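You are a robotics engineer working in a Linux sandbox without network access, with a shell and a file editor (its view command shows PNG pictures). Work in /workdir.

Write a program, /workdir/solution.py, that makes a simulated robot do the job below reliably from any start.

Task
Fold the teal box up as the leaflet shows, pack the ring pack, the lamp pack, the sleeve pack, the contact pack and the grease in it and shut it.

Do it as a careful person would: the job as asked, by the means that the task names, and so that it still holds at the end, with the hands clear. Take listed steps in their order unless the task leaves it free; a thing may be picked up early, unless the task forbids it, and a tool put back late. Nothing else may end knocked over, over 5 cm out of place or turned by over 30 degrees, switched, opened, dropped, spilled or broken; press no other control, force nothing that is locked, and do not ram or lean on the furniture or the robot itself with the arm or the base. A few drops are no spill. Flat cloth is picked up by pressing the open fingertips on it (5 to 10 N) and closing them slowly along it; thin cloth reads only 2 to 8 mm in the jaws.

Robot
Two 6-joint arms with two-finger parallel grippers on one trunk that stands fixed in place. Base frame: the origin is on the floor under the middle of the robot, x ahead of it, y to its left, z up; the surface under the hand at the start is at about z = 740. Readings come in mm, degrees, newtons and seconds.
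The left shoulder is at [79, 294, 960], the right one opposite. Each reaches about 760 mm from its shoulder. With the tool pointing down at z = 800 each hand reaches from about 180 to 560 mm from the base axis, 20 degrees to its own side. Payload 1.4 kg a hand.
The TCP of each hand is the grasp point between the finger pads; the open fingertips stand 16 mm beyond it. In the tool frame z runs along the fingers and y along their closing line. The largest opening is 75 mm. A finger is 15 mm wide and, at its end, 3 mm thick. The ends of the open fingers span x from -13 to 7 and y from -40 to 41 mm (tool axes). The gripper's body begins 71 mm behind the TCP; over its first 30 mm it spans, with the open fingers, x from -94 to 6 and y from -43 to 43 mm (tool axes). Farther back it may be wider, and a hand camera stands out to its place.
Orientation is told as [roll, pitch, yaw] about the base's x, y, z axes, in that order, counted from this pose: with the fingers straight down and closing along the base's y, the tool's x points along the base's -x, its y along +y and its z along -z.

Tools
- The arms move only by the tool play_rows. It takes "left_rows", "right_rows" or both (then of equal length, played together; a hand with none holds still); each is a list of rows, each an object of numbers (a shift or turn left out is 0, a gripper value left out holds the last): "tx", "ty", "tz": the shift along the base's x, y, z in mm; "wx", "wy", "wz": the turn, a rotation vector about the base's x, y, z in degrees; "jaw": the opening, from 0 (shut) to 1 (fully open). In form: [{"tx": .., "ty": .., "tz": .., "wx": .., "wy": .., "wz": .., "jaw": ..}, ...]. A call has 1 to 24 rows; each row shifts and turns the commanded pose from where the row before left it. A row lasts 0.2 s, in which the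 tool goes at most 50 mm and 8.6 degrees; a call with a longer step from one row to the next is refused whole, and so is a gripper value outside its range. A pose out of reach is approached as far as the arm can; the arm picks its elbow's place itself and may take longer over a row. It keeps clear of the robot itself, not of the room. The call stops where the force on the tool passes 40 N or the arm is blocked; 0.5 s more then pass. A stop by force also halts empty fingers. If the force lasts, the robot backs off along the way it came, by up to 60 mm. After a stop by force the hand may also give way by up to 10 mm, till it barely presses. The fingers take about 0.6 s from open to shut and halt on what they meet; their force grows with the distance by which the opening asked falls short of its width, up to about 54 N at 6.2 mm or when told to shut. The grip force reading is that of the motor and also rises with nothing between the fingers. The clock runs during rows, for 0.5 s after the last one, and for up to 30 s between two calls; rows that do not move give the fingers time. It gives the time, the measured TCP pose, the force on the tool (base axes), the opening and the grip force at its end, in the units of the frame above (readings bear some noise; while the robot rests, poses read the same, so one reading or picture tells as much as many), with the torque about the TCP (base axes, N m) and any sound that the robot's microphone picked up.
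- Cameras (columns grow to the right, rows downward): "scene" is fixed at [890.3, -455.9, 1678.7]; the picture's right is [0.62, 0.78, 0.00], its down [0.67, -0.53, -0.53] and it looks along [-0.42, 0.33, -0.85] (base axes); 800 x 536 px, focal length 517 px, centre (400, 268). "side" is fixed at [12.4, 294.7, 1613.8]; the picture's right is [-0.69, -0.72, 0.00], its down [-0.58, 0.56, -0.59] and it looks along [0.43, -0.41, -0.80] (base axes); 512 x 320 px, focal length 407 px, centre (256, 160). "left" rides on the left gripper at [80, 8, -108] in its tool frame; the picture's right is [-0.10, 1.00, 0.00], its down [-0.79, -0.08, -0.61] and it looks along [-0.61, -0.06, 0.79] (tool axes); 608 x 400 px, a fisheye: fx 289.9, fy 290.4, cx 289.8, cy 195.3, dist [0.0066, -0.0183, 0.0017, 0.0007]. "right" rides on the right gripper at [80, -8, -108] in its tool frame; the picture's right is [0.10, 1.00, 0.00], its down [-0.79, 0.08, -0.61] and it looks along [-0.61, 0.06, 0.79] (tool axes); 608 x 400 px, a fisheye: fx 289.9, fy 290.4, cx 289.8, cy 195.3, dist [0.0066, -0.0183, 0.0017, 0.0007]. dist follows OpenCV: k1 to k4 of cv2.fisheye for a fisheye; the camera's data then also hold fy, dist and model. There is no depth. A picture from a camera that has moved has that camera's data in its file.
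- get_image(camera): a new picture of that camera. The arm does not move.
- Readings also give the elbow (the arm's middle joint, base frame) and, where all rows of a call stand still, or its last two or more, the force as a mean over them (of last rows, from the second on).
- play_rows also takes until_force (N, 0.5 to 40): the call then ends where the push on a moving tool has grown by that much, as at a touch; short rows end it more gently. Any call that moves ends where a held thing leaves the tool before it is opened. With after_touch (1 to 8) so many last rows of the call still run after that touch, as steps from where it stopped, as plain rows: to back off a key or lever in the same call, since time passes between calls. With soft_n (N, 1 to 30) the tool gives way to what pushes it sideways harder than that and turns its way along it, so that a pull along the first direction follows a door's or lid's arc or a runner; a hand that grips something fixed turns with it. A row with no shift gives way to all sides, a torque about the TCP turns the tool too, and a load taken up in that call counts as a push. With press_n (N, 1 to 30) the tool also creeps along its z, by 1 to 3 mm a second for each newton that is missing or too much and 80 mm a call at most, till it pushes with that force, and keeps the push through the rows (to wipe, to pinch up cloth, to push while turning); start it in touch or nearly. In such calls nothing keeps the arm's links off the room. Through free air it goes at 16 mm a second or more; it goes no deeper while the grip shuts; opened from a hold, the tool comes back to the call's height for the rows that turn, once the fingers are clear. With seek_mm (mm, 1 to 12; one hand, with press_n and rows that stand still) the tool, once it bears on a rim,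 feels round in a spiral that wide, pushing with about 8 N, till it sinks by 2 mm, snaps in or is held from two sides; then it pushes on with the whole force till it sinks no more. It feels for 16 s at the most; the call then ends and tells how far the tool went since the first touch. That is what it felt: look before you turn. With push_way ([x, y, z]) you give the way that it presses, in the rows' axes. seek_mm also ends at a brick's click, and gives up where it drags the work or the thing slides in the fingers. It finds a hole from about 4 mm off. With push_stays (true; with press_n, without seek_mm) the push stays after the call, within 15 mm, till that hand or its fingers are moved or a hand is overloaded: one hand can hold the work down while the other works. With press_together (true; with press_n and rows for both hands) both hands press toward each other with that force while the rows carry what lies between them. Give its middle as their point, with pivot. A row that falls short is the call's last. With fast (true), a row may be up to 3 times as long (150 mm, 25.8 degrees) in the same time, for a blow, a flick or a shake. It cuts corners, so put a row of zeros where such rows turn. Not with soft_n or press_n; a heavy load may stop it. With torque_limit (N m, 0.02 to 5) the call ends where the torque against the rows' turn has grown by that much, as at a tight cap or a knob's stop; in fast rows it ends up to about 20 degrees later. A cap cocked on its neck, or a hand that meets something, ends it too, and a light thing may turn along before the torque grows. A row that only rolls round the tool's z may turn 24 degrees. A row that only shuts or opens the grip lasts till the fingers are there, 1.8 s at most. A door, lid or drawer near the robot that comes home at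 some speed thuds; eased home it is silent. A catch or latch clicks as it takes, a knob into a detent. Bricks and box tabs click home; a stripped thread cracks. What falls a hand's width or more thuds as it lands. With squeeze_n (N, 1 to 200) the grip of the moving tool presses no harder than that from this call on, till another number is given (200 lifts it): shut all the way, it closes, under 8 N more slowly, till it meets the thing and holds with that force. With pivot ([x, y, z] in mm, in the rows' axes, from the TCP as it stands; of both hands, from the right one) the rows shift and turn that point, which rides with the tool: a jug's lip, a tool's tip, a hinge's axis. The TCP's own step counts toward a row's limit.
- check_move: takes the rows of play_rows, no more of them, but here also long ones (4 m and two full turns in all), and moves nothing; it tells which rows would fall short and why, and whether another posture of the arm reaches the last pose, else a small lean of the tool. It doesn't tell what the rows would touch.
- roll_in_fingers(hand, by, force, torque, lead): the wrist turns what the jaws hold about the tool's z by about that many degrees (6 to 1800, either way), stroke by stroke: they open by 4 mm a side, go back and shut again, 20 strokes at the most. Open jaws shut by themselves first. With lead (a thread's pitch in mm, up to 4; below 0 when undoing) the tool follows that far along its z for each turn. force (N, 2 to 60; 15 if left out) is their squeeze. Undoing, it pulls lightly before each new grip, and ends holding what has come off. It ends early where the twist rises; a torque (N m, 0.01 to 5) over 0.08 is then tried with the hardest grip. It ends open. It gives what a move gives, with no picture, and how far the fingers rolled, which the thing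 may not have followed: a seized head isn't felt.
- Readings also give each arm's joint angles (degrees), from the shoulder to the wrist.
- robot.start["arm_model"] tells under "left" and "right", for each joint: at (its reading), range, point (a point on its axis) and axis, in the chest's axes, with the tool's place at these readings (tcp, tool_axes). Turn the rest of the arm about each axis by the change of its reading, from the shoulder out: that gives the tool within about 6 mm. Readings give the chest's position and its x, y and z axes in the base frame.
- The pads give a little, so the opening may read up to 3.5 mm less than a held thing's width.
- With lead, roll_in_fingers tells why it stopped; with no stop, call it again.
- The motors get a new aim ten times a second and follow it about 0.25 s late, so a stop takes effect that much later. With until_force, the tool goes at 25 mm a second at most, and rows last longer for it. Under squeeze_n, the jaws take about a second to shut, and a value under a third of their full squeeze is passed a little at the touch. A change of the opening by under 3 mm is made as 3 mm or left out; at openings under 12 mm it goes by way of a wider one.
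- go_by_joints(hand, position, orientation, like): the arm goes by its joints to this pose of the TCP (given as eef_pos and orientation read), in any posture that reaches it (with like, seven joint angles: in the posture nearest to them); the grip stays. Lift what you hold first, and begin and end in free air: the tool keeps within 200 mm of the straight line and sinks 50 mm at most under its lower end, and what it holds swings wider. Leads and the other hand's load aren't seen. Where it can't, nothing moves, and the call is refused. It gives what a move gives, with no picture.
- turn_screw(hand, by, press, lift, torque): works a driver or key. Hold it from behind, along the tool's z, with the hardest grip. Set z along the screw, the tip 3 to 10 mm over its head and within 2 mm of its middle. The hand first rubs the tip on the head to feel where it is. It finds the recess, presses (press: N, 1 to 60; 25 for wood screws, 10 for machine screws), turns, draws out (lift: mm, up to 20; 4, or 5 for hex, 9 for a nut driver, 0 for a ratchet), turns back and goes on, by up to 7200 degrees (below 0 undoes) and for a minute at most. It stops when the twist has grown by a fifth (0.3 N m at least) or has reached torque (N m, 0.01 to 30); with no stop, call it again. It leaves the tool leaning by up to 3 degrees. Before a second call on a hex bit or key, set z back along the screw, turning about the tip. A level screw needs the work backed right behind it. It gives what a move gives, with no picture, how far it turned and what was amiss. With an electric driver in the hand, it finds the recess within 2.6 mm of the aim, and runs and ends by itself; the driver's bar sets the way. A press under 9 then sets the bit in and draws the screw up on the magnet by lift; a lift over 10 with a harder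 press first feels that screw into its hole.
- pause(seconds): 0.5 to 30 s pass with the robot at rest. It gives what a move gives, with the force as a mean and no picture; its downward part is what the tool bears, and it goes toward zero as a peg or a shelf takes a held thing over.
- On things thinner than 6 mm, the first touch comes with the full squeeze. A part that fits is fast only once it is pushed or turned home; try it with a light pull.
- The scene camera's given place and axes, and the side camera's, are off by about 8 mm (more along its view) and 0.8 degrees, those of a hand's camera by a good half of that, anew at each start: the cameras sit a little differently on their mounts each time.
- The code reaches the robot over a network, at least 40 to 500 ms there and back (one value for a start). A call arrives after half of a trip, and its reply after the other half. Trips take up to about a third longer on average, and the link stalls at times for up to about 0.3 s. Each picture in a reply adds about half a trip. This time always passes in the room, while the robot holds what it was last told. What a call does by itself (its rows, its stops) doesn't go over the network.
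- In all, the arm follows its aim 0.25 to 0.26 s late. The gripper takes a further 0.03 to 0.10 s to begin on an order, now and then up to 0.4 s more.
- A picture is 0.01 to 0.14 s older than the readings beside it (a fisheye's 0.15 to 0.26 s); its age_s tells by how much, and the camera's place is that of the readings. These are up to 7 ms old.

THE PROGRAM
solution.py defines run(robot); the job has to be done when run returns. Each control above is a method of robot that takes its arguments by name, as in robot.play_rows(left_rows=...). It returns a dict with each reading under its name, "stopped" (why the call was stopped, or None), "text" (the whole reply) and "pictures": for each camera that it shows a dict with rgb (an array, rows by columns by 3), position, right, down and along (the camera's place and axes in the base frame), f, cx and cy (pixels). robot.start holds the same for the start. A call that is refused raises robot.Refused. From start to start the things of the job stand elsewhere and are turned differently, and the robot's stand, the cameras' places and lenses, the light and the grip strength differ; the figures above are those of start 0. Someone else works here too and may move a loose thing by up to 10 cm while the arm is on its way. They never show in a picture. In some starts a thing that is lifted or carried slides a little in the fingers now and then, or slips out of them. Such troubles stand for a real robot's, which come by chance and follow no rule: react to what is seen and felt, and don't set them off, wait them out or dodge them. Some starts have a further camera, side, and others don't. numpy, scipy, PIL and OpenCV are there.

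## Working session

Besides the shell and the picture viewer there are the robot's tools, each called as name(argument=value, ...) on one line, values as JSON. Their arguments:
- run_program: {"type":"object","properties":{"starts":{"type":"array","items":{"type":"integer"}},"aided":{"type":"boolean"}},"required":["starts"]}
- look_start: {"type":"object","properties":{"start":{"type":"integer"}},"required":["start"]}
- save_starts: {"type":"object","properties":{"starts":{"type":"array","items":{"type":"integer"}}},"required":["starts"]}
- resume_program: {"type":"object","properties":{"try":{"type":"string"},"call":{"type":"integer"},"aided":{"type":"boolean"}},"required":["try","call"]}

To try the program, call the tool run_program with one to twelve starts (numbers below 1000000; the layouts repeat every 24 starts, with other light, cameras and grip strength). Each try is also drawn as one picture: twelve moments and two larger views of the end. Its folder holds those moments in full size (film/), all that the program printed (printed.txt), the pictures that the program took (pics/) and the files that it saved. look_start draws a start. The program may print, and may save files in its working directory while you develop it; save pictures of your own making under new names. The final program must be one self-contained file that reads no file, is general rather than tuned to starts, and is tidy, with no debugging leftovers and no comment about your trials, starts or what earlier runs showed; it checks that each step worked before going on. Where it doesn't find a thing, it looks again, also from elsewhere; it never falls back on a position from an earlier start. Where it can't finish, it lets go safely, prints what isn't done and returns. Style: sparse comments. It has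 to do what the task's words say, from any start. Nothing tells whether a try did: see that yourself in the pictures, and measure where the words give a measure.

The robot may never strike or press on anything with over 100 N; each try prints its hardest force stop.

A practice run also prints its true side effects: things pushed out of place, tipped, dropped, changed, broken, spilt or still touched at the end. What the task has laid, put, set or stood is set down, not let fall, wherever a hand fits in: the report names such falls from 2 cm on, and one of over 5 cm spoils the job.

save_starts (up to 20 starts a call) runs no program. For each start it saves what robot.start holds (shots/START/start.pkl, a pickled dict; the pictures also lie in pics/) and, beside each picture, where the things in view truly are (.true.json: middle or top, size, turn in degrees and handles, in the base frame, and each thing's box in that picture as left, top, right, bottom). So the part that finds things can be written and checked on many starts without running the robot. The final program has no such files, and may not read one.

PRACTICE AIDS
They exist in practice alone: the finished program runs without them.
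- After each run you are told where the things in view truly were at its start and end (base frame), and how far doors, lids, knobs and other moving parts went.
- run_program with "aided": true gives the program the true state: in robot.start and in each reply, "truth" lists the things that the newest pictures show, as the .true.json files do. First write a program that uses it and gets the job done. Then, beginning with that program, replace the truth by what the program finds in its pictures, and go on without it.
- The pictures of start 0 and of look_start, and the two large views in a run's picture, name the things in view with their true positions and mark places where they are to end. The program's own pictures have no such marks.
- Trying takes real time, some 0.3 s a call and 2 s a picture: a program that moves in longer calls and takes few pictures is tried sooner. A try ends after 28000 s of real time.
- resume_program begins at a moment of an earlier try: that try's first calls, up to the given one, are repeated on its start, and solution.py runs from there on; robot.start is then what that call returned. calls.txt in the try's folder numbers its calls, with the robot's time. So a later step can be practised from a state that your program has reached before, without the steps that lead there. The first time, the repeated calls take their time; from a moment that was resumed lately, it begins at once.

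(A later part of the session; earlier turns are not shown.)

```bash
cd /workdir; ls; wc -l src/*.py
```

```text
dev
geo.py
pics
runs
shots
solution.py
src
src_old_ctx9
start0
view
  283 src/a_core.py
   76 src/b_model.py
  275 src/c_vision.py
  126 src/d_hands.py
  273 src/e_goods.py
  431 src/f_fold.py
   79 src/g_job.py
 1543 total
```

```bash
cd /workdir; cat src/a_core.py
```

```text
import contextlib
import itertools
import re

import cv2
import numpy as np
from scipy import ndimage
from scipy.optimize import least_squares
from scipy.spatial import cKDTree
from scipy.spatial.transform import Rotation

TABLE = 740.0
X, Y, Z = np.eye(3)
HANDS = ("left", "right")


class Trouble(Exception):
    """A step did not work."""


# ---------------------------------------------------------------- geometry

def vec(*a):
    return np.array(a, float)


def unit(v):
    return v / (np.linalg.norm(v) + 1e-12)


def turn(axis, deg):
    x, y, z = axis
    K = np.array([[0, -z, y], [z, 0, -x], [-y, x, 0]])
    a = np.radians(deg)
    return np.eye(3) + np.sin(a) * K + (1 - np.cos(a)) * K @ K


def rotvec(v):
    return turn(unit(v), np.linalg.norm(v))


def logrot(R):
    return Rotation.from_matrix(R).as_rotvec(degrees=True)


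def heading(deg):
    return turn(Z, deg) @ X


def bearing(v):
    return np.degrees(np.arctan2(v[1], v[0]))


def wrap(deg):
    return (deg + 180) % 360 - 180


def tool(body, tilt=0, toward=0):
    """Fingers down, the gripper's body toward one bearing, the tips tilted toward another."""
    return turn(heading(toward - 90), tilt) @ turn(Z, body) @ np.diag([-1.0, 1, -1])


# ---------------------------------------------------------------- arms

TIP = vec(0, 0, 16)
STIFFNESS = vec(80, 80, 80, 10, 10, 10)   # N m / rad
BENDING = vec(0, .07, .08, .4, .45, 0)    # degrees / N m that the readings miss
MOST_GIVE = 100.0                         # mm; much more counts as a blocked arm
REST = vec(0, 0, 90, 0, 90, 0)
ALONG, WALL = heading(102), -672.0        # the arms keep to the left of this plane


class Arm:
    """Kinematics of one arm. errors: joint offsets, shift, camera shift, camera turn."""

    def __init__(self, name):
        self.name = name
        self.sign = s = 1 if name == "right" else -1
        self.base = vec(60, -300 * s, 960)
        self.points = self.base + [[0, 0, 0], [20, 0, 0], [20, 0, 264], [265, 0, 324], [339, 0, 324], [339, 0, 324]]
        self.axes = np.array([Z * s, Y, Y, Y, -Z * s, X * s])
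        self.errors = np.zeros(15)
        self.q = self.aim = None
        self.lag = np.zeros(6)

    def chain(self, q):
        R, t, P, A = np.eye(3), np.zeros(3), [], []
        for point, axis, angle in zip(self.points, self.axes, q - REST):
            P.append(R @ point + t)
            A.append(R @ axis)
            R = R @ turn(axis, angle)
            t = P[-1] - R @ point
        return R @ (self.base + [505.3, 0, 280]) + t, R @ turn(Y, 90), np.array(P), np.array(A)

    def fk(self, q):
        return self.chain(q)[:2]

    def ik(self, p, R):
        """Joint angles, and the room that is left to the nearest limit."""
        x, _, z = R.T
        wrist = p - 166.3 * z - 44 * x
        out = heading(bearing(wrist - self.base))
        pitch = np.arctan2(-z[2], z @ out)
        up = out * np.sin(pitch) + Z * np.cos(pitch)
        J = wrist - self.base - 74 * (out * np.cos(pitch) - Z * np.sin(pitch)) - 20 * out
        span = np.linalg.norm(J)
        a, b, d = 264, 252.2, np.clip(span, 20, 515)
        q2 = 90 - np.degrees(np.arctan2(J[2], J @ out) + np.arccos((a * a + d * d - b * b) / (2 * a * d)))
        q3 = 193.76 - np.degrees(np.arccos((a * a + b * b - d * d) / (2 * a * b)))
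        q4 = np.degrees(pitch) - q2 - q3 + 90
        side = self.sign * np.degrees(np.arcsin(z @ np.cross(Z, out)))
        q6 = self.sign * np.degrees(np.arctan2(x @ np.cross(up, z), -x @ up))
        room = min((510 - span) / 2, 88 - abs(q4), 75 - abs(side), 118 - abs(q6), 165 - q3,
                   (p[0] + R[0] @ [80, 0, -108] - 190) / 3, (p[0] + R[0] @ [-94, 0, -90] - 165) / 3,
                   (wrist[0] - 180) / 3, (J[0] + 20 * out[0] - 132) / 2,
                   (min((wrist + 110 * up) @ ALONG, wrist @ ALONG - 20) - WALL - 40) / 3)
        return vec(self.sign * bearing(out), q2, q3, q4, 90 - side, q6), room

    def sag(self, q):
        p, R, P, A = self.chain(q)
        loads = ((P[1:3].mean(0), 1.2, 1), (P[2:4].mean(0), 1.0, 2), (P[4], .5, 3), (p + R @ [-44, 0, -110], 1.0, 5))
        torque = sum(np.cross(at - P, -9.81e-3 * kg * Z) * (np.arange(6) <= last)[:, None] for at, kg, last in loads)
        return BENDING * (torque * A).sum(1)

    def shift(self, errors):
        q = vec(0, 20, 90, 70, 90, 0)
        return errors[6:9] + self.fk(q)[0] - self.fk(q + np.r_[0, 0, 0, errors[3:6]])[0]

    def true_pose(self, q, errors=None):
        errors = self.errors if errors is None else errors
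        p, R = self.fk(q + errors[:6] + self.sag(q))
        return p + self.shift(errors), R

    def command(self, point, R, at=TIP, force=None):
        """Joint aim that puts the tool's point `at` on `point` while it pushes with `force`."""
        q = self.ik(point - R @ at - self.shift(self.errors), R)[0] - self.errors[:6]
        q = q - self.sag(q) + self.lag
        if force is not None:
            p, R, P, A = self.chain(q)
            give = np.degrees(np.cross(A, p + R @ at - P) @ force / 1000 / STIFFNESS)
            q = q + give * min(1, MOST_GIVE / (np.linalg.norm(self.fk(q + give)[0] - p) + 1e-9))
        return q


class Way:
    """A waypoint: where the tool's point `at` goes, its axes, the opening in mm and the push."""

    def __init__(self, point=None, R=None, jaw=None, force=None, at=None):
        self.point, self.R, self.jaw, self.force, self.at = point, R, jaw, force, at


def line(start, end, step):
    """Rows (place, axes, opening) from one pose to another."""
    (p, R), (p1, R1, jaw) = start, end
    w = logrot(R1 @ R.T)
    n = int(max(np.linalg.norm(p1 - p) / step, np.linalg.norm(w) / 8)) + 1
    return [(p + (p1 - p) * k / n, rotvec(w * k / n) @ R, jaw) for k in range(1, n + 1)]


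class Motion:
    """Moves the hands along waypoints that are given in a frame on the table."""

    def __init__(self, robot):
        self.robot = robot
        self.arms = {h: Arm(h) for h in HANDS}
        self.origin, self.axes = vec(0, 0, TABLE), np.eye(3)
        self.read, self.clicks = {}, 0
        self.take(robot.start)
        self.want = {}
        for h in HANDS:
            self.resync(h)

    def take(self, reply):
        self.read.update(reply)
        for h, arm in self.arms.items():
            if h + "_eef_pos" in reply:
                R = Rotation.from_euler("xyz", reply[h + "_orientation"], degrees=True).as_matrix() @ tool(0)
                arm.q = arm.ik(vec(*reply[h + "_eef_pos"]), R)[0]
        return reply

    def call(self, name, **args):
        reply = getattr(self.robot, name)(**args)
        self.clicks += reply["text"].count("click")
        return self.take(reply)

    def resync(self, h):
        arm = self.arms[h]
        arm.aim = arm.fk(arm.q)
        self.relax(h)

    def relax(self, h):
        """The next waypoints count from where the hand is."""
        arm = self.arms[h]
        p, R = arm.true_pose(arm.q)
        self.want[h], arm.lag = Way(p + R @ TIP, R, at=TIP), np.zeros(6)

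    def restate(self, h):
        """A stop leaves the commanded pose a little unknown; this sets it outright."""
        p, R = self.arms[h].aim
        self.call("go_by_joints", hand=h, position=p.tolist(), like=list(self.read[h + "_joint angles"]),
                  orientation=Rotation.from_matrix(R @ tool(0).T).as_euler("xyz", degrees=True).tolist())

    def trim(self, h):
        """Makes up for what the joints trail by, as long as the hand goes on the same way."""
        arm = self.arms[h]
        arm.lag = np.clip(arm.ik(*arm.aim)[0] - arm.q, -2.5, 2.5)

    def world(self, p):
        return self.origin + self.axes @ p

    def local(self, p):
        return (p - self.origin) @ self.axes

    def tip(self, h, at=TIP):
        p, R = self.arms[h].true_pose(self.arms[h].q)
        return self.local(p + R @ at)

    def resolve(self, h, way):
        """Fills what the waypoint leaves out from the one before, and gives the joint aim."""
        last = self.want[h]
        at = last.at if way.at is None else way.at
        point = last.point + last.R @ (at - last.at) if way.point is None else self.world(way.point)
        R = last.R if way.R is None else self.axes @ way.R
        force = None if way.force is None else self.axes @ way.force
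        self.want[h] = Way(point, R, way.jaw, force, at)
        return self.arms[h].command(point, R, at, force)

    def go(self, step=45, **hands):
        """Straight lines, at most `step` mm a row."""
        paths = {}
        for h in HANDS:
            pose = self.arms[h].aim
            for way in hands.pop(h, ()):
                start, pose = pose, self.arms[h].fk(self.resolve(h, way))
                paths.setdefault(h, []).extend(line(start, (*pose, way.jaw), step))
        self.play(paths, **hands)

    def fly(self, carrying=False, **hands):
        """Through free air, by the joints."""
        paths = {}
        for h, ways in hands.items():
            arm = self.arms[h]
            q, arm.lag = arm.ik(*arm.aim)[0], np.zeros(6)
            for way in ways:
                q1 = self.resolve(h, way)
                for n in range(1, 80):
                    poses = [arm.fk(q + (q1 - q) * k / n) for k in range(n + 1)]
                    if all(np.linalg.norm(a[0] - b[0]) < 48 and np.trace(a[1] @ b[1].T) > 2.9785
                           for a, b in zip(poses, poses[1:])):
                        break
                paths.setdefault(h, []).extend((*pose, way.jaw) for pose in poses[1:])
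                q = q1
        self.play(paths, carrying)

    def play(self, paths, carrying=False, **options):
        """Card that slips in the fingers stops a call. Unless a thing is being carried, the paths are then taken up again."""
        slips = 0
        while any(paths.values()):
            parts, args = {h: path[:24] for h, path in paths.items() if path}, {}
            count = max(map(len, parts.values()))
            for h, part in parts.items():
                arm, rows = self.arms[h], []
                for p, R, jaw in part:
                    step = np.r_[p - arm.aim[0], logrot(R @ arm.aim[1].T)]
                    rows.append(dict(zip(("tx", "ty", "tz", "wx", "wy", "wz"), np.round(step, 4).tolist())))
                    if jaw is not None:
                        rows[-1]["jaw"] = float(np.clip(jaw / 75, 0, 1))
                    arm.aim = p, R
                args[h + "_rows"] = rows + [{"tx": 0.0}] * (count - len(rows))
            reply = self.call("play_rows", **args, **options)
            slip = re.search(r"row (\d+).*left the tool", reply["stopped"] or "")
            if slip and not carrying and (slips := slips + 1) < 5:
                for h, arm in self.arms.items():
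                    first, *rest = paths.get(h, [])[int(slip[1]) - 1:] or [(*arm.aim, None)]
                    arm.aim = arm.fk(arm.q)
                    paths[h] = line(arm.aim, first, 20) + rest
                continue
            halted = [h for h in HANDS if reply["stopped"] or h + " hand out of reach" in reply["text"]]
            for h in halted:
                self.resync(h)
            if halted:
                raise Trouble(reply["stopped"] or "a pose was out of reach")
            paths = {h: path[24:] for h, path in paths.items()}
```

```bash
cd /workdir; cat src/b_model.py src/c_vision.py
```

```text
# ---------------------------------------------------------------- the box and the goods
# Box frame: origin under the middle of the base, x to the near side, y to the lid.

def mirrored(half):
    return half + [(-x, y) for x, y in half[::-1]]


END = {1: "near", -1: "far"}
PANELS = {  # parent, a point of the crease, bearing away from the crease, outline
    "base": (None, (0, 0), 0, mirrored([(101.5, -86.8), (101.5, 86.4)])),
    "front": ("base", (0, -86.8), 270, mirrored([(102, -86.8), (102, -139.7)])),
    "rim": ("front", (0, -139.7), 270, mirrored([(98.5, -139.7), (98.5, -146.5)])),
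    "inner": ("rim", (0, -146.5), 270,
              mirrored([(98.5, -146.5), (96, -198.5), (74, -198.5), (72, -201.5), (41, -201.5), (39, -198.5)])),
    "back": ("base", (0, 86.4), 90, mirrored([(102, 86.4), (102, 139.2)])),
    "lid": ("back", (0, 139.2), 90, mirrored([(97.1, 139.2), (97.1, 303)])),
    "flap": ("lid", (0, 303), 90, mirrored([(92, 303), (81, 350)])),
}
for s, end in END.items():
    PANELS[end + " side"] = ("base", (101.5 * s, 0), 90 - 90 * s,
                             [(x * s, y) for x, y in ((101.5, -84), (155, -84), (155, 84), (101.5, 84))])
    PANELS[end + " wing"] = ("lid", (97.1 * s, 240), 90 - 90 * s, [
        (x * s, y) for x, y in ((97.1, 146), (110, 151), (122, 162), (133, 178), (143, 198), (143, 281), (97.1, 297))])
    for t, which in ((-1, " front ear"), (1, " back ear")):
        PANELS[end + which] = (end + " side", (124 * s, 83 * t), 90 * t, [
            (x * s, y * t) for x, y in ((105, 83), (105, 143.5), (143, 143.5), (153.5, 123), (153.5, 83))])
NAMES = list(PANELS)
CARD = 3.0

GOODS = {  # length, width, height, hue, place in the box
    "ring pack": (66, 48, 20, 214, (-48, 42)),
    "grease": (49, 49, 21, 139, (46, 44)),
    "sleeve pack": (60, 36, 20, 3, (-56, -29)),
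    "contact pack": (64, 32, 18, 268, (57, -28)),
    "lamp pack": (66, 40, 22, 47, (1, -28)),
}


def crease(name):
    _, point, out, _ = PANELS[name]
    return vec(*point, CARD / 2), out


class Blank:
    """Points round the edge of each panel, and where they go as the creases turn."""

    def __init__(self):
        self.parent = [NAMES.index(PANELS[n][0] or n) for n in NAMES]
        self.pivot = np.array([crease(n)[0] for n in NAMES])
        self.axis = np.array([heading(crease(n)[1] - 90) for n in NAMES])
        self.carries = np.eye(len(NAMES), dtype=bool)
        rings = []
        for k, name in enumerate(NAMES):
            self.carries[k] |= self.carries[self.parent[k]]
            corners = np.array([(x, y, CARD / 2) for x, y in PANELS[name][3]])
            rings.append(np.concatenate([np.linspace(a, b, int(np.linalg.norm(b - a) / 7) + 1, endpoint=False)
                                         for a, b in zip(corners, np.roll(corners, -1, 0))]))
        self.points = np.concatenate(rings)
        self.panel = np.repeat(np.arange(len(rings)), [len(r) for r in rings])
        self.rings = [np.flatnonzero(self.panel == k) for k in range(len(rings))]
        self.after = np.concatenate([np.roll(r, -1) for r in self.rings])
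        self.before = np.concatenate([np.roll(r, 1) for r in self.rings])

    def fold(self, origin, axes, angles):
        """The points, and each panel's axes and pivot. angles[0] belongs to the base and is idle."""
        R, t = [axes], [origin]
        for k in range(1, len(NAMES)):
            j = self.parent[k]
            R.append(R[j] @ turn(self.axis[k], angles[k]))
            t.append(t[j] + (R[j] - R[k]) @ self.pivot[k])
        R, t = np.array(R), np.array(t)
        return (np.einsum("nij,nj->ni", R[self.panel], self.points) + t[self.panel], R,
                np.einsum("nij,nj->ni", R, self.pivot) + t)


BLANK = Blank()
# ---------------------------------------------------------------- pictures

def sample(image, uv):
    return ndimage.map_coordinates(image, [uv[..., 1], uv[..., 0]], order=1, mode="nearest")


class View:
    """A picture, sorted into card and background. A camera's pose is (place, axes as columns)."""

    def __init__(self, picture, hand=None, arm=None):
        self.picture, self.hand = picture, hand
        self.pose = vec(*picture["position"]), np.array([picture[k] for k in ("right", "down", "along")], float).T
        if hand:
            self.q = arm.q
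            p, R = arm.fk(arm.q)
            self.mount = (self.pose[0] - p) @ R, R.T @ self.pose[1]
        self.rgb = cv2.GaussianBlur(picture["rgb"].astype(np.float32), (0, 0), .8)
        self.hue, self.sat, self.val = cv2.split(cv2.cvtColor(self.rgb, cv2.COLOR_RGB2HSV))
        beige = (self.hue > 15) & (self.hue < 80) & (self.sat > .04) & (self.sat < .5)
        bright = self.val[beige & (self.val > 90)]
        self.light = np.median(bright) if bright.size else 150
        self.ground = beige & (self.val > .38 * self.light)
        self.teal = (abs(self.hue - 180) < 19) & (self.sat > .33) & (self.val > .1 * self.light)
        self.vote = (self.teal * 1.0 - self.ground)[::2, ::2].astype(np.float32)

    def project(self, P, pose):
        c, k = (P - pose[0]) @ pose[1], self.picture
        if k.get("model") == "fisheye":
            r = np.hypot(c[..., 0], c[..., 1]) + 1e-9
            angle = np.arctan2(r, c[..., 2])
            scale = angle * np.polyval([*k["dist"][::-1], 1], np.minimum(angle, 1.4) ** 2) / r
        else:
            scale = 1 / np.maximum(c[..., 2], 20)
        return c[..., :2] * scale[..., None] * (k["f"], k.get("fy", k["f"])) + (k["cx"], k["cy"])

    def onto(self, uv, pose, z):
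        """Where the pixel's ray meets a level plane."""
        k = self.picture
        xy = (uv - (k["cx"], k["cy"])) / (k["f"], k.get("fy", k["f"]))
        r = np.hypot(*xy) + 1e-9
        ray = pose[1] @ np.r_[xy, r / np.tan(r) if k.get("model") == "fisheye" else 1]
        return pose[0] + ray * (z - pose[0][2]) / min(ray[2], -.02)

    def inside(self, uv, margin=2):
        return ((uv > margin) & (uv < np.array(self.val.shape[::-1]) - 1 - margin)).all(-1)

    def edges(self):
        """Points where card borders on background, with the outward normals."""
        mask = self.teal.astype(np.uint8)
        loops = [c[:, 0] for c in cv2.findContours(mask, cv2.RETR_LIST, cv2.CHAIN_APPROX_NONE)[0] if len(c) > 40]
        uv = np.concatenate(loops + [np.zeros((1, 2))]).astype(float)
        gy, gx = np.gradient(cv2.GaussianBlur(mask.astype(np.float32), (0, 0), 1.5))
        normal = -np.stack([sample(gx, uv), sample(gy, uv)], 1)
        normal /= np.linalg.norm(normal, axis=1)[:, None] + 1e-9
        steps = np.arange(-3.5, 3.6, .5)
        red = sample(self.rgb[..., 0], uv[:, None] + normal[:, None] * steps[:, None])
        rise = np.clip((red - red[:, :1]) / np.maximum(red[:, -1:] - red[:, :1], 1), 0, 1)
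        good = (red[:, -1] > red[:, 0] + 15) & (sample(self.ground * 1.0, uv + 4 * normal) > .5) & self.inside(uv, 4)
        offset = 3.5 - (rise[:, 1:] + rise[:, :-1]).sum(1) / 4
        return (uv + normal * offset[:, None])[good], normal[good]

    def cover(self, uv, shrink=1):
        mask = np.zeros(self.teal[::shrink, ::shrink].shape, np.uint8)
        corners = np.round(uv * 4 / shrink).astype(np.int32)
        for ring in BLANK.rings:
            cv2.fillPoly(mask, [corners[ring]], 1, shift=2)
        return mask

    def overlap(self, P, pose):
        return float(self.vote.ravel() @ self.cover(self.project(P, pose), 2).ravel())

    def outline(self, P, R, pose):
        """The blank's silhouette: indices of its points, their places on the card's face and outward normals."""
        uv = self.project(P, pose)
        along = uv[BLANK.after] - uv[BLANK.before]
        normal = along[:, ::-1] * (1, -1) / (np.linalg.norm(along, axis=1)[:, None] + 1e-9)
        mask = self.cover(uv)
        ahead, behind = (sample(mask, uv + normal * d) > 0 for d in (2.5, -2.5))
        index = np.flatnonzero((ahead != behind) & self.inside(uv, 5))
        normal = normal[index] * np.where(ahead[index], -1, 1)[:, None]
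        half = R[BLANK.panel[index], :, 2] * CARD / 2
        outward = np.sign(((self.project(P[index] + half, pose) - uv[index]) * normal).sum(1))
        return index, P[index] + half * outward[:, None], normal

    def spot(self, name, pose, z):
        """Places (misfit, x, y, yaw) where one of the goods may lie at height z."""
        length, width, height, hue, _ = GOODS[name]
        off = abs(wrap(self.hue - hue))
        mask = (off < 17) & (self.sat > (.58 if name == "lamp pack" else .36)) & (self.val > .16 * self.light)
        mask = cv2.medianBlur(mask.astype(np.uint8), 3)
        count, labels, stats, _ = cv2.connectedComponentsWithStats(cv2.dilate(mask, np.ones((7, 7), np.uint8)))
        ways = np.array([heading(a)[:2] for a in range(0, 360, 15)])
        if length == width:
            body = np.array([heading(a) * width / 2 + Z * h for a in range(0, 360, 15) for h in (height - 6, height)])
        else:
            body = np.array([(x * length, y * width, h) for x in (-.5, .5) for y in (-.5, .5) for h in (1, height)])
        found = []
        for k in np.argsort(-stats[1:, 4])[:4] + 1:
            uv = np.argwhere((labels == k) & (mask > 0))[:, ::-1]
            middle = self.onto(uv.mean(0), pose, z + height * .8)
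            scale = np.linalg.norm(middle - pose[0]) / self.picture["f"]
            if not .12 < len(uv) * scale ** 2 / (length * width) < 2:
                continue
            reach = (uv @ ways.T).max(0) + 1

            def misfit(x):
                P = body @ turn(Z, x[2]).T + (x[0], x[1], z)
                return ((self.project(P, pose) @ ways.T).max(0) - reach) * scale

            fits = [least_squares(misfit, (*middle[:2], yaw), loss="soft_l1", max_nfev=12)
                    for yaw in ((0,) if length == width else (0, 60, 120))]
            best = min(fits, key=lambda f: f.cost)
            found.append((float(np.sqrt(np.mean(best.fun ** 2))), *best.x))
        return sorted(found)


# ---------------------------------------------------------------- keeping track

ARM_DOUBT = [.4, .7, .7, 4, 1.3, 2.8, 3, 3, 3, 4, 3, 4, .4, .4, .4]
FINGERTIPS = np.array([(6, -39.3, 13), (6, 39.3, 13)])
SLOT = {"left": slice(0, 15), "right": slice(15, 30)}
BOX, SHAKE, LIFT, BENDS = slice(30, 33), slice(33, 39), slice(39, 42), slice(42, None)


class Eyes(Motion):
    """Fits the blank's outline to each picture. One Kalman filter holds both arms' errors and the box's place."""

    def __init__(self, robot):
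        super().__init__(robot)
        self.state = np.zeros(33)
        self.cov = np.diag(np.square(ARM_DOUBT * 2 + [300, 300, 90]))
        self.angles = dict.fromkeys(NAMES, 0.0)
        self.doubt = dict.fromkeys(NAMES, .7)

    def view(self, h):
        return View(self.call("get_image", camera=h)["pictures"][h], h, self.arms[h])

    def camera(self, view, state=None):
        state = self.state if state is None else state
        if not view.hand:
            return view.pose
        errors = state[SLOT[view.hand]]
        p, R = self.arms[view.hand].true_pose(view.q, errors)
        return p + R @ (view.mount[0] + errors[9:12]), R @ rotvec(errors[12:]) @ view.mount[1]

    def put(self, x, y, yaw):
        self.state[BOX] = x, y, yaw
        self.origin, self.axes = vec(x, y, TABLE), turn(Z, yaw)

    def believe(self, state, cov):
        self.state, self.cov = state, cov
        self.put(*state[BOX])
        for h, arm in self.arms.items():
            arm.errors = state[SLOT[h]].copy()

    def unsure(self, mm):
        self.cov[BOX, BOX] += np.diag([mm, mm, mm / 2.5]) ** 2

    def expect(self, name, angle, doubt):
        self.angles[name], self.doubt[name] = angle, doubt

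    @staticmethod
    def folded(x):
        z, roll, pitch = x[LIFT]
        return BLANK.fold(vec(x[30], x[31], TABLE + z), turn(Z, x[32]) @ rotvec(vec(roll, pitch, 0)), x[BENDS])

    def search(self, view, x, spread):
        """Moves and folds the blank, one number at a time, till it covers what is teal."""
        pose, x, start = self.camera(view, x), x.copy(), x.copy()
        free = [k for k in range(30, len(x)) if (k < 33 and spread[k] > 1) or (k >= 42 and spread[k] > 9)]

        def score(x):
            return view.overlap(self.folded(x)[0], pose) - 6 * np.sum(((x - start)[free] / spread[free]) ** 2)

        best = score(x)
        for share in (1, .5, .25):
            for _ in range(8):
                before = best
                for k in free:
                    for step in np.array((1, -1) if k < 33 else (1, -1, 2, -2)) * share * min(spread[k], 12 if k == 32 else 40):
                        trial = x.copy()
                        trial[k] += step
                        if (value := score(trial)) > best:
                            best, x = value, trial
                if best == before:
                    break
        return x, best

    def fit(self, view, rough=False):
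        """Takes in one picture. False, and nothing is changed, if the outline doesn't fit."""
        shake = [.8] * 3 + [.2] * 3 if view.hand else [9] * 3 + [.9] * 3
        lift = [.3, .1, .1] if max(self.angles.values()) < 40 else [1.5, .8, .8]
        prior = np.r_[self.state, np.zeros(9), [self.angles[n] for n in NAMES]]
        spread = np.r_[np.sqrt(np.diag(self.cov)), shake, lift, [self.doubt[n] for n in NAMES]]
        weight = np.diag(spread ** -2.0)
        weight[:33, :33] = np.linalg.inv(self.cov)
        x = self.search(view, prior, spread)[0]
        uv, normal = view.edges()
        if len(uv) < 60:
            return False
        tree = cKDTree(np.c_[uv, normal * 12])
        twist = np.zeros((6, len(x)))
        twist[:, SHAKE] = np.eye(6)
        for turn_no, scale in enumerate((30, 20, 14, 10) * bool(rough) + (8, 6, 5, 4, 3, 2, 2, 1.5, 1.5, 1.2)):
            place, axes = self.camera(view, x)
            if view.hand and turn_no % 5 == 0:
                for k in range(len(x))[SLOT[view.hand]]:
                    p, R = self.camera(view, x + .2 * (np.arange(len(x)) == k))
                    twist[:, k] = np.r_[p - place, logrot(R @ axes.T)] / .2
            pose = place + x[SHAKE][:3], rotvec(x[SHAKE][3:]) @ axes
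            P, R, pivots = self.folded(x)
            index, P, n = view.outline(P, R, pose)
            at = view.project(P, pose)
            apart, nearest = tree.query(np.c_[at, n * 12])
            miss = ((at - uv[nearest]) * n).sum(1)
            trust = (apart < 3 * scale + 4) / (1 + (miss / scale) ** 2) ** 2
            g = np.stack([((view.project(P + e * .1, pose) - at) * n).sum(1) / .1 for e in (X, Y, Z)], 1)
            lever = np.radians(np.cross(P - vec(x[30], x[31], TABLE), g))
            J = -np.c_[g, np.radians(np.cross(P - pose[0], g))] @ twist
            J[:, BOX], J[:, LIFT] = np.c_[g[:, :2], lever[:, 2]], np.c_[g[:, 2], (lever @ R[0])[:, :2]]
            hinge = np.einsum("kij,kj->ki", R, BLANK.axis)
            J[:, BENDS] = np.radians(np.cross(P, g) @ hinge.T - g @ np.cross(hinge, pivots).T) * BLANK.carries[BLANK.panel[index]]
            J[:, BENDS.start] = 0
            w = trust / max(.7, scale / 3) ** 2 / max(1, trust.sum() / 50)
            H = weight + J.T @ (J * w[:, None])
            x = x - np.linalg.solve(H, J.T @ (w * miss) + weight @ (x - prior))
        outside, inside = (sample(view.vote, (at + n * d) / 2) for d in (5, -5))
        matched = (apart < 7) & (abs(miss) < 2.5)
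        against = ~matched & ((outside > .5) | (inside < -.5))
        self.quality = matched.sum(), against.sum()
        if matched.sum() < 25 or against.sum() > .6 * matched.sum():
            return False
        cov = np.linalg.inv(H)
        self.believe(x[:33], cov[:33, :33])
        for name, angle, variance in zip(NAMES, x[BENDS], np.diag(cov)[BENDS]):
            self.expect(name, angle, min(self.doubt[name], 3 * np.sqrt(variance) + 2))
        return True

    def sight_fingertips(self, views):
        """The open fingertips in a hand's own pictures tell how its camera sits."""
        view, seen = views[0], []
        brightest = np.max([v.val / v.light for v in views], 0)
        for uv in view.project(FINGERTIPS, view.mount):
            window = uv + np.stack(np.meshgrid(np.arange(-24, 24, .25), np.arange(-24, 30, .25)), -1)
            labels = ndimage.label(sample(brightest, window) < .3)[0]
            dark = window[labels == np.bincount(labels[-1], minlength=2)[1:].argmax() + 1]
            if not len(dark):
                return
            seen.append(dark[dark[:, 1] < dark[:, 1].min() + 3].mean(0))

        def misfit(state):
            errors = state[SLOT[view.hand]]
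            return (view.project(FINGERTIPS, (view.mount[0] + errors[9:12], rotvec(errors[12:]) @ view.mount[1])) - seen).ravel()

        miss = misfit(self.state)
        J = np.transpose([misfit(self.state + step * .1) - miss for step in np.eye(33)]) / .1
        weight = np.linalg.inv(J @ self.cov @ J.T + .5 * np.eye(4))
        if miss @ weight @ miss < 30:
            gain = self.cov @ J.T @ weight
            self.believe(self.state - gain @ miss, self.cov - gain @ J @ self.cov)

    def discover(self, view):
        """Looks for the flat blank anywhere in the picture."""
        count, _, stats, middles = cv2.connectedComponentsWithStats(view.teal.astype(np.uint8))
        if count < 2:
            return False
        middle = view.onto(middles[1 + np.argmax(stats[1:, 4])], self.camera(view), TABLE)
        x, spread = np.r_[self.state, np.zeros(9 + len(NAMES))], np.zeros(42 + len(NAMES))
        spread[BOX] = 40
        tries = []
        for yaw in range(0, 360, 30):
            x[BOX] = *(middle - 70 * heading(yaw + 90))[:2], yaw
            tries.append(self.search(view, x, spread))
        self.put(*max(tries, key=lambda t: t[1])[0][BOX])
        return self.fit(view, rough=True)
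```

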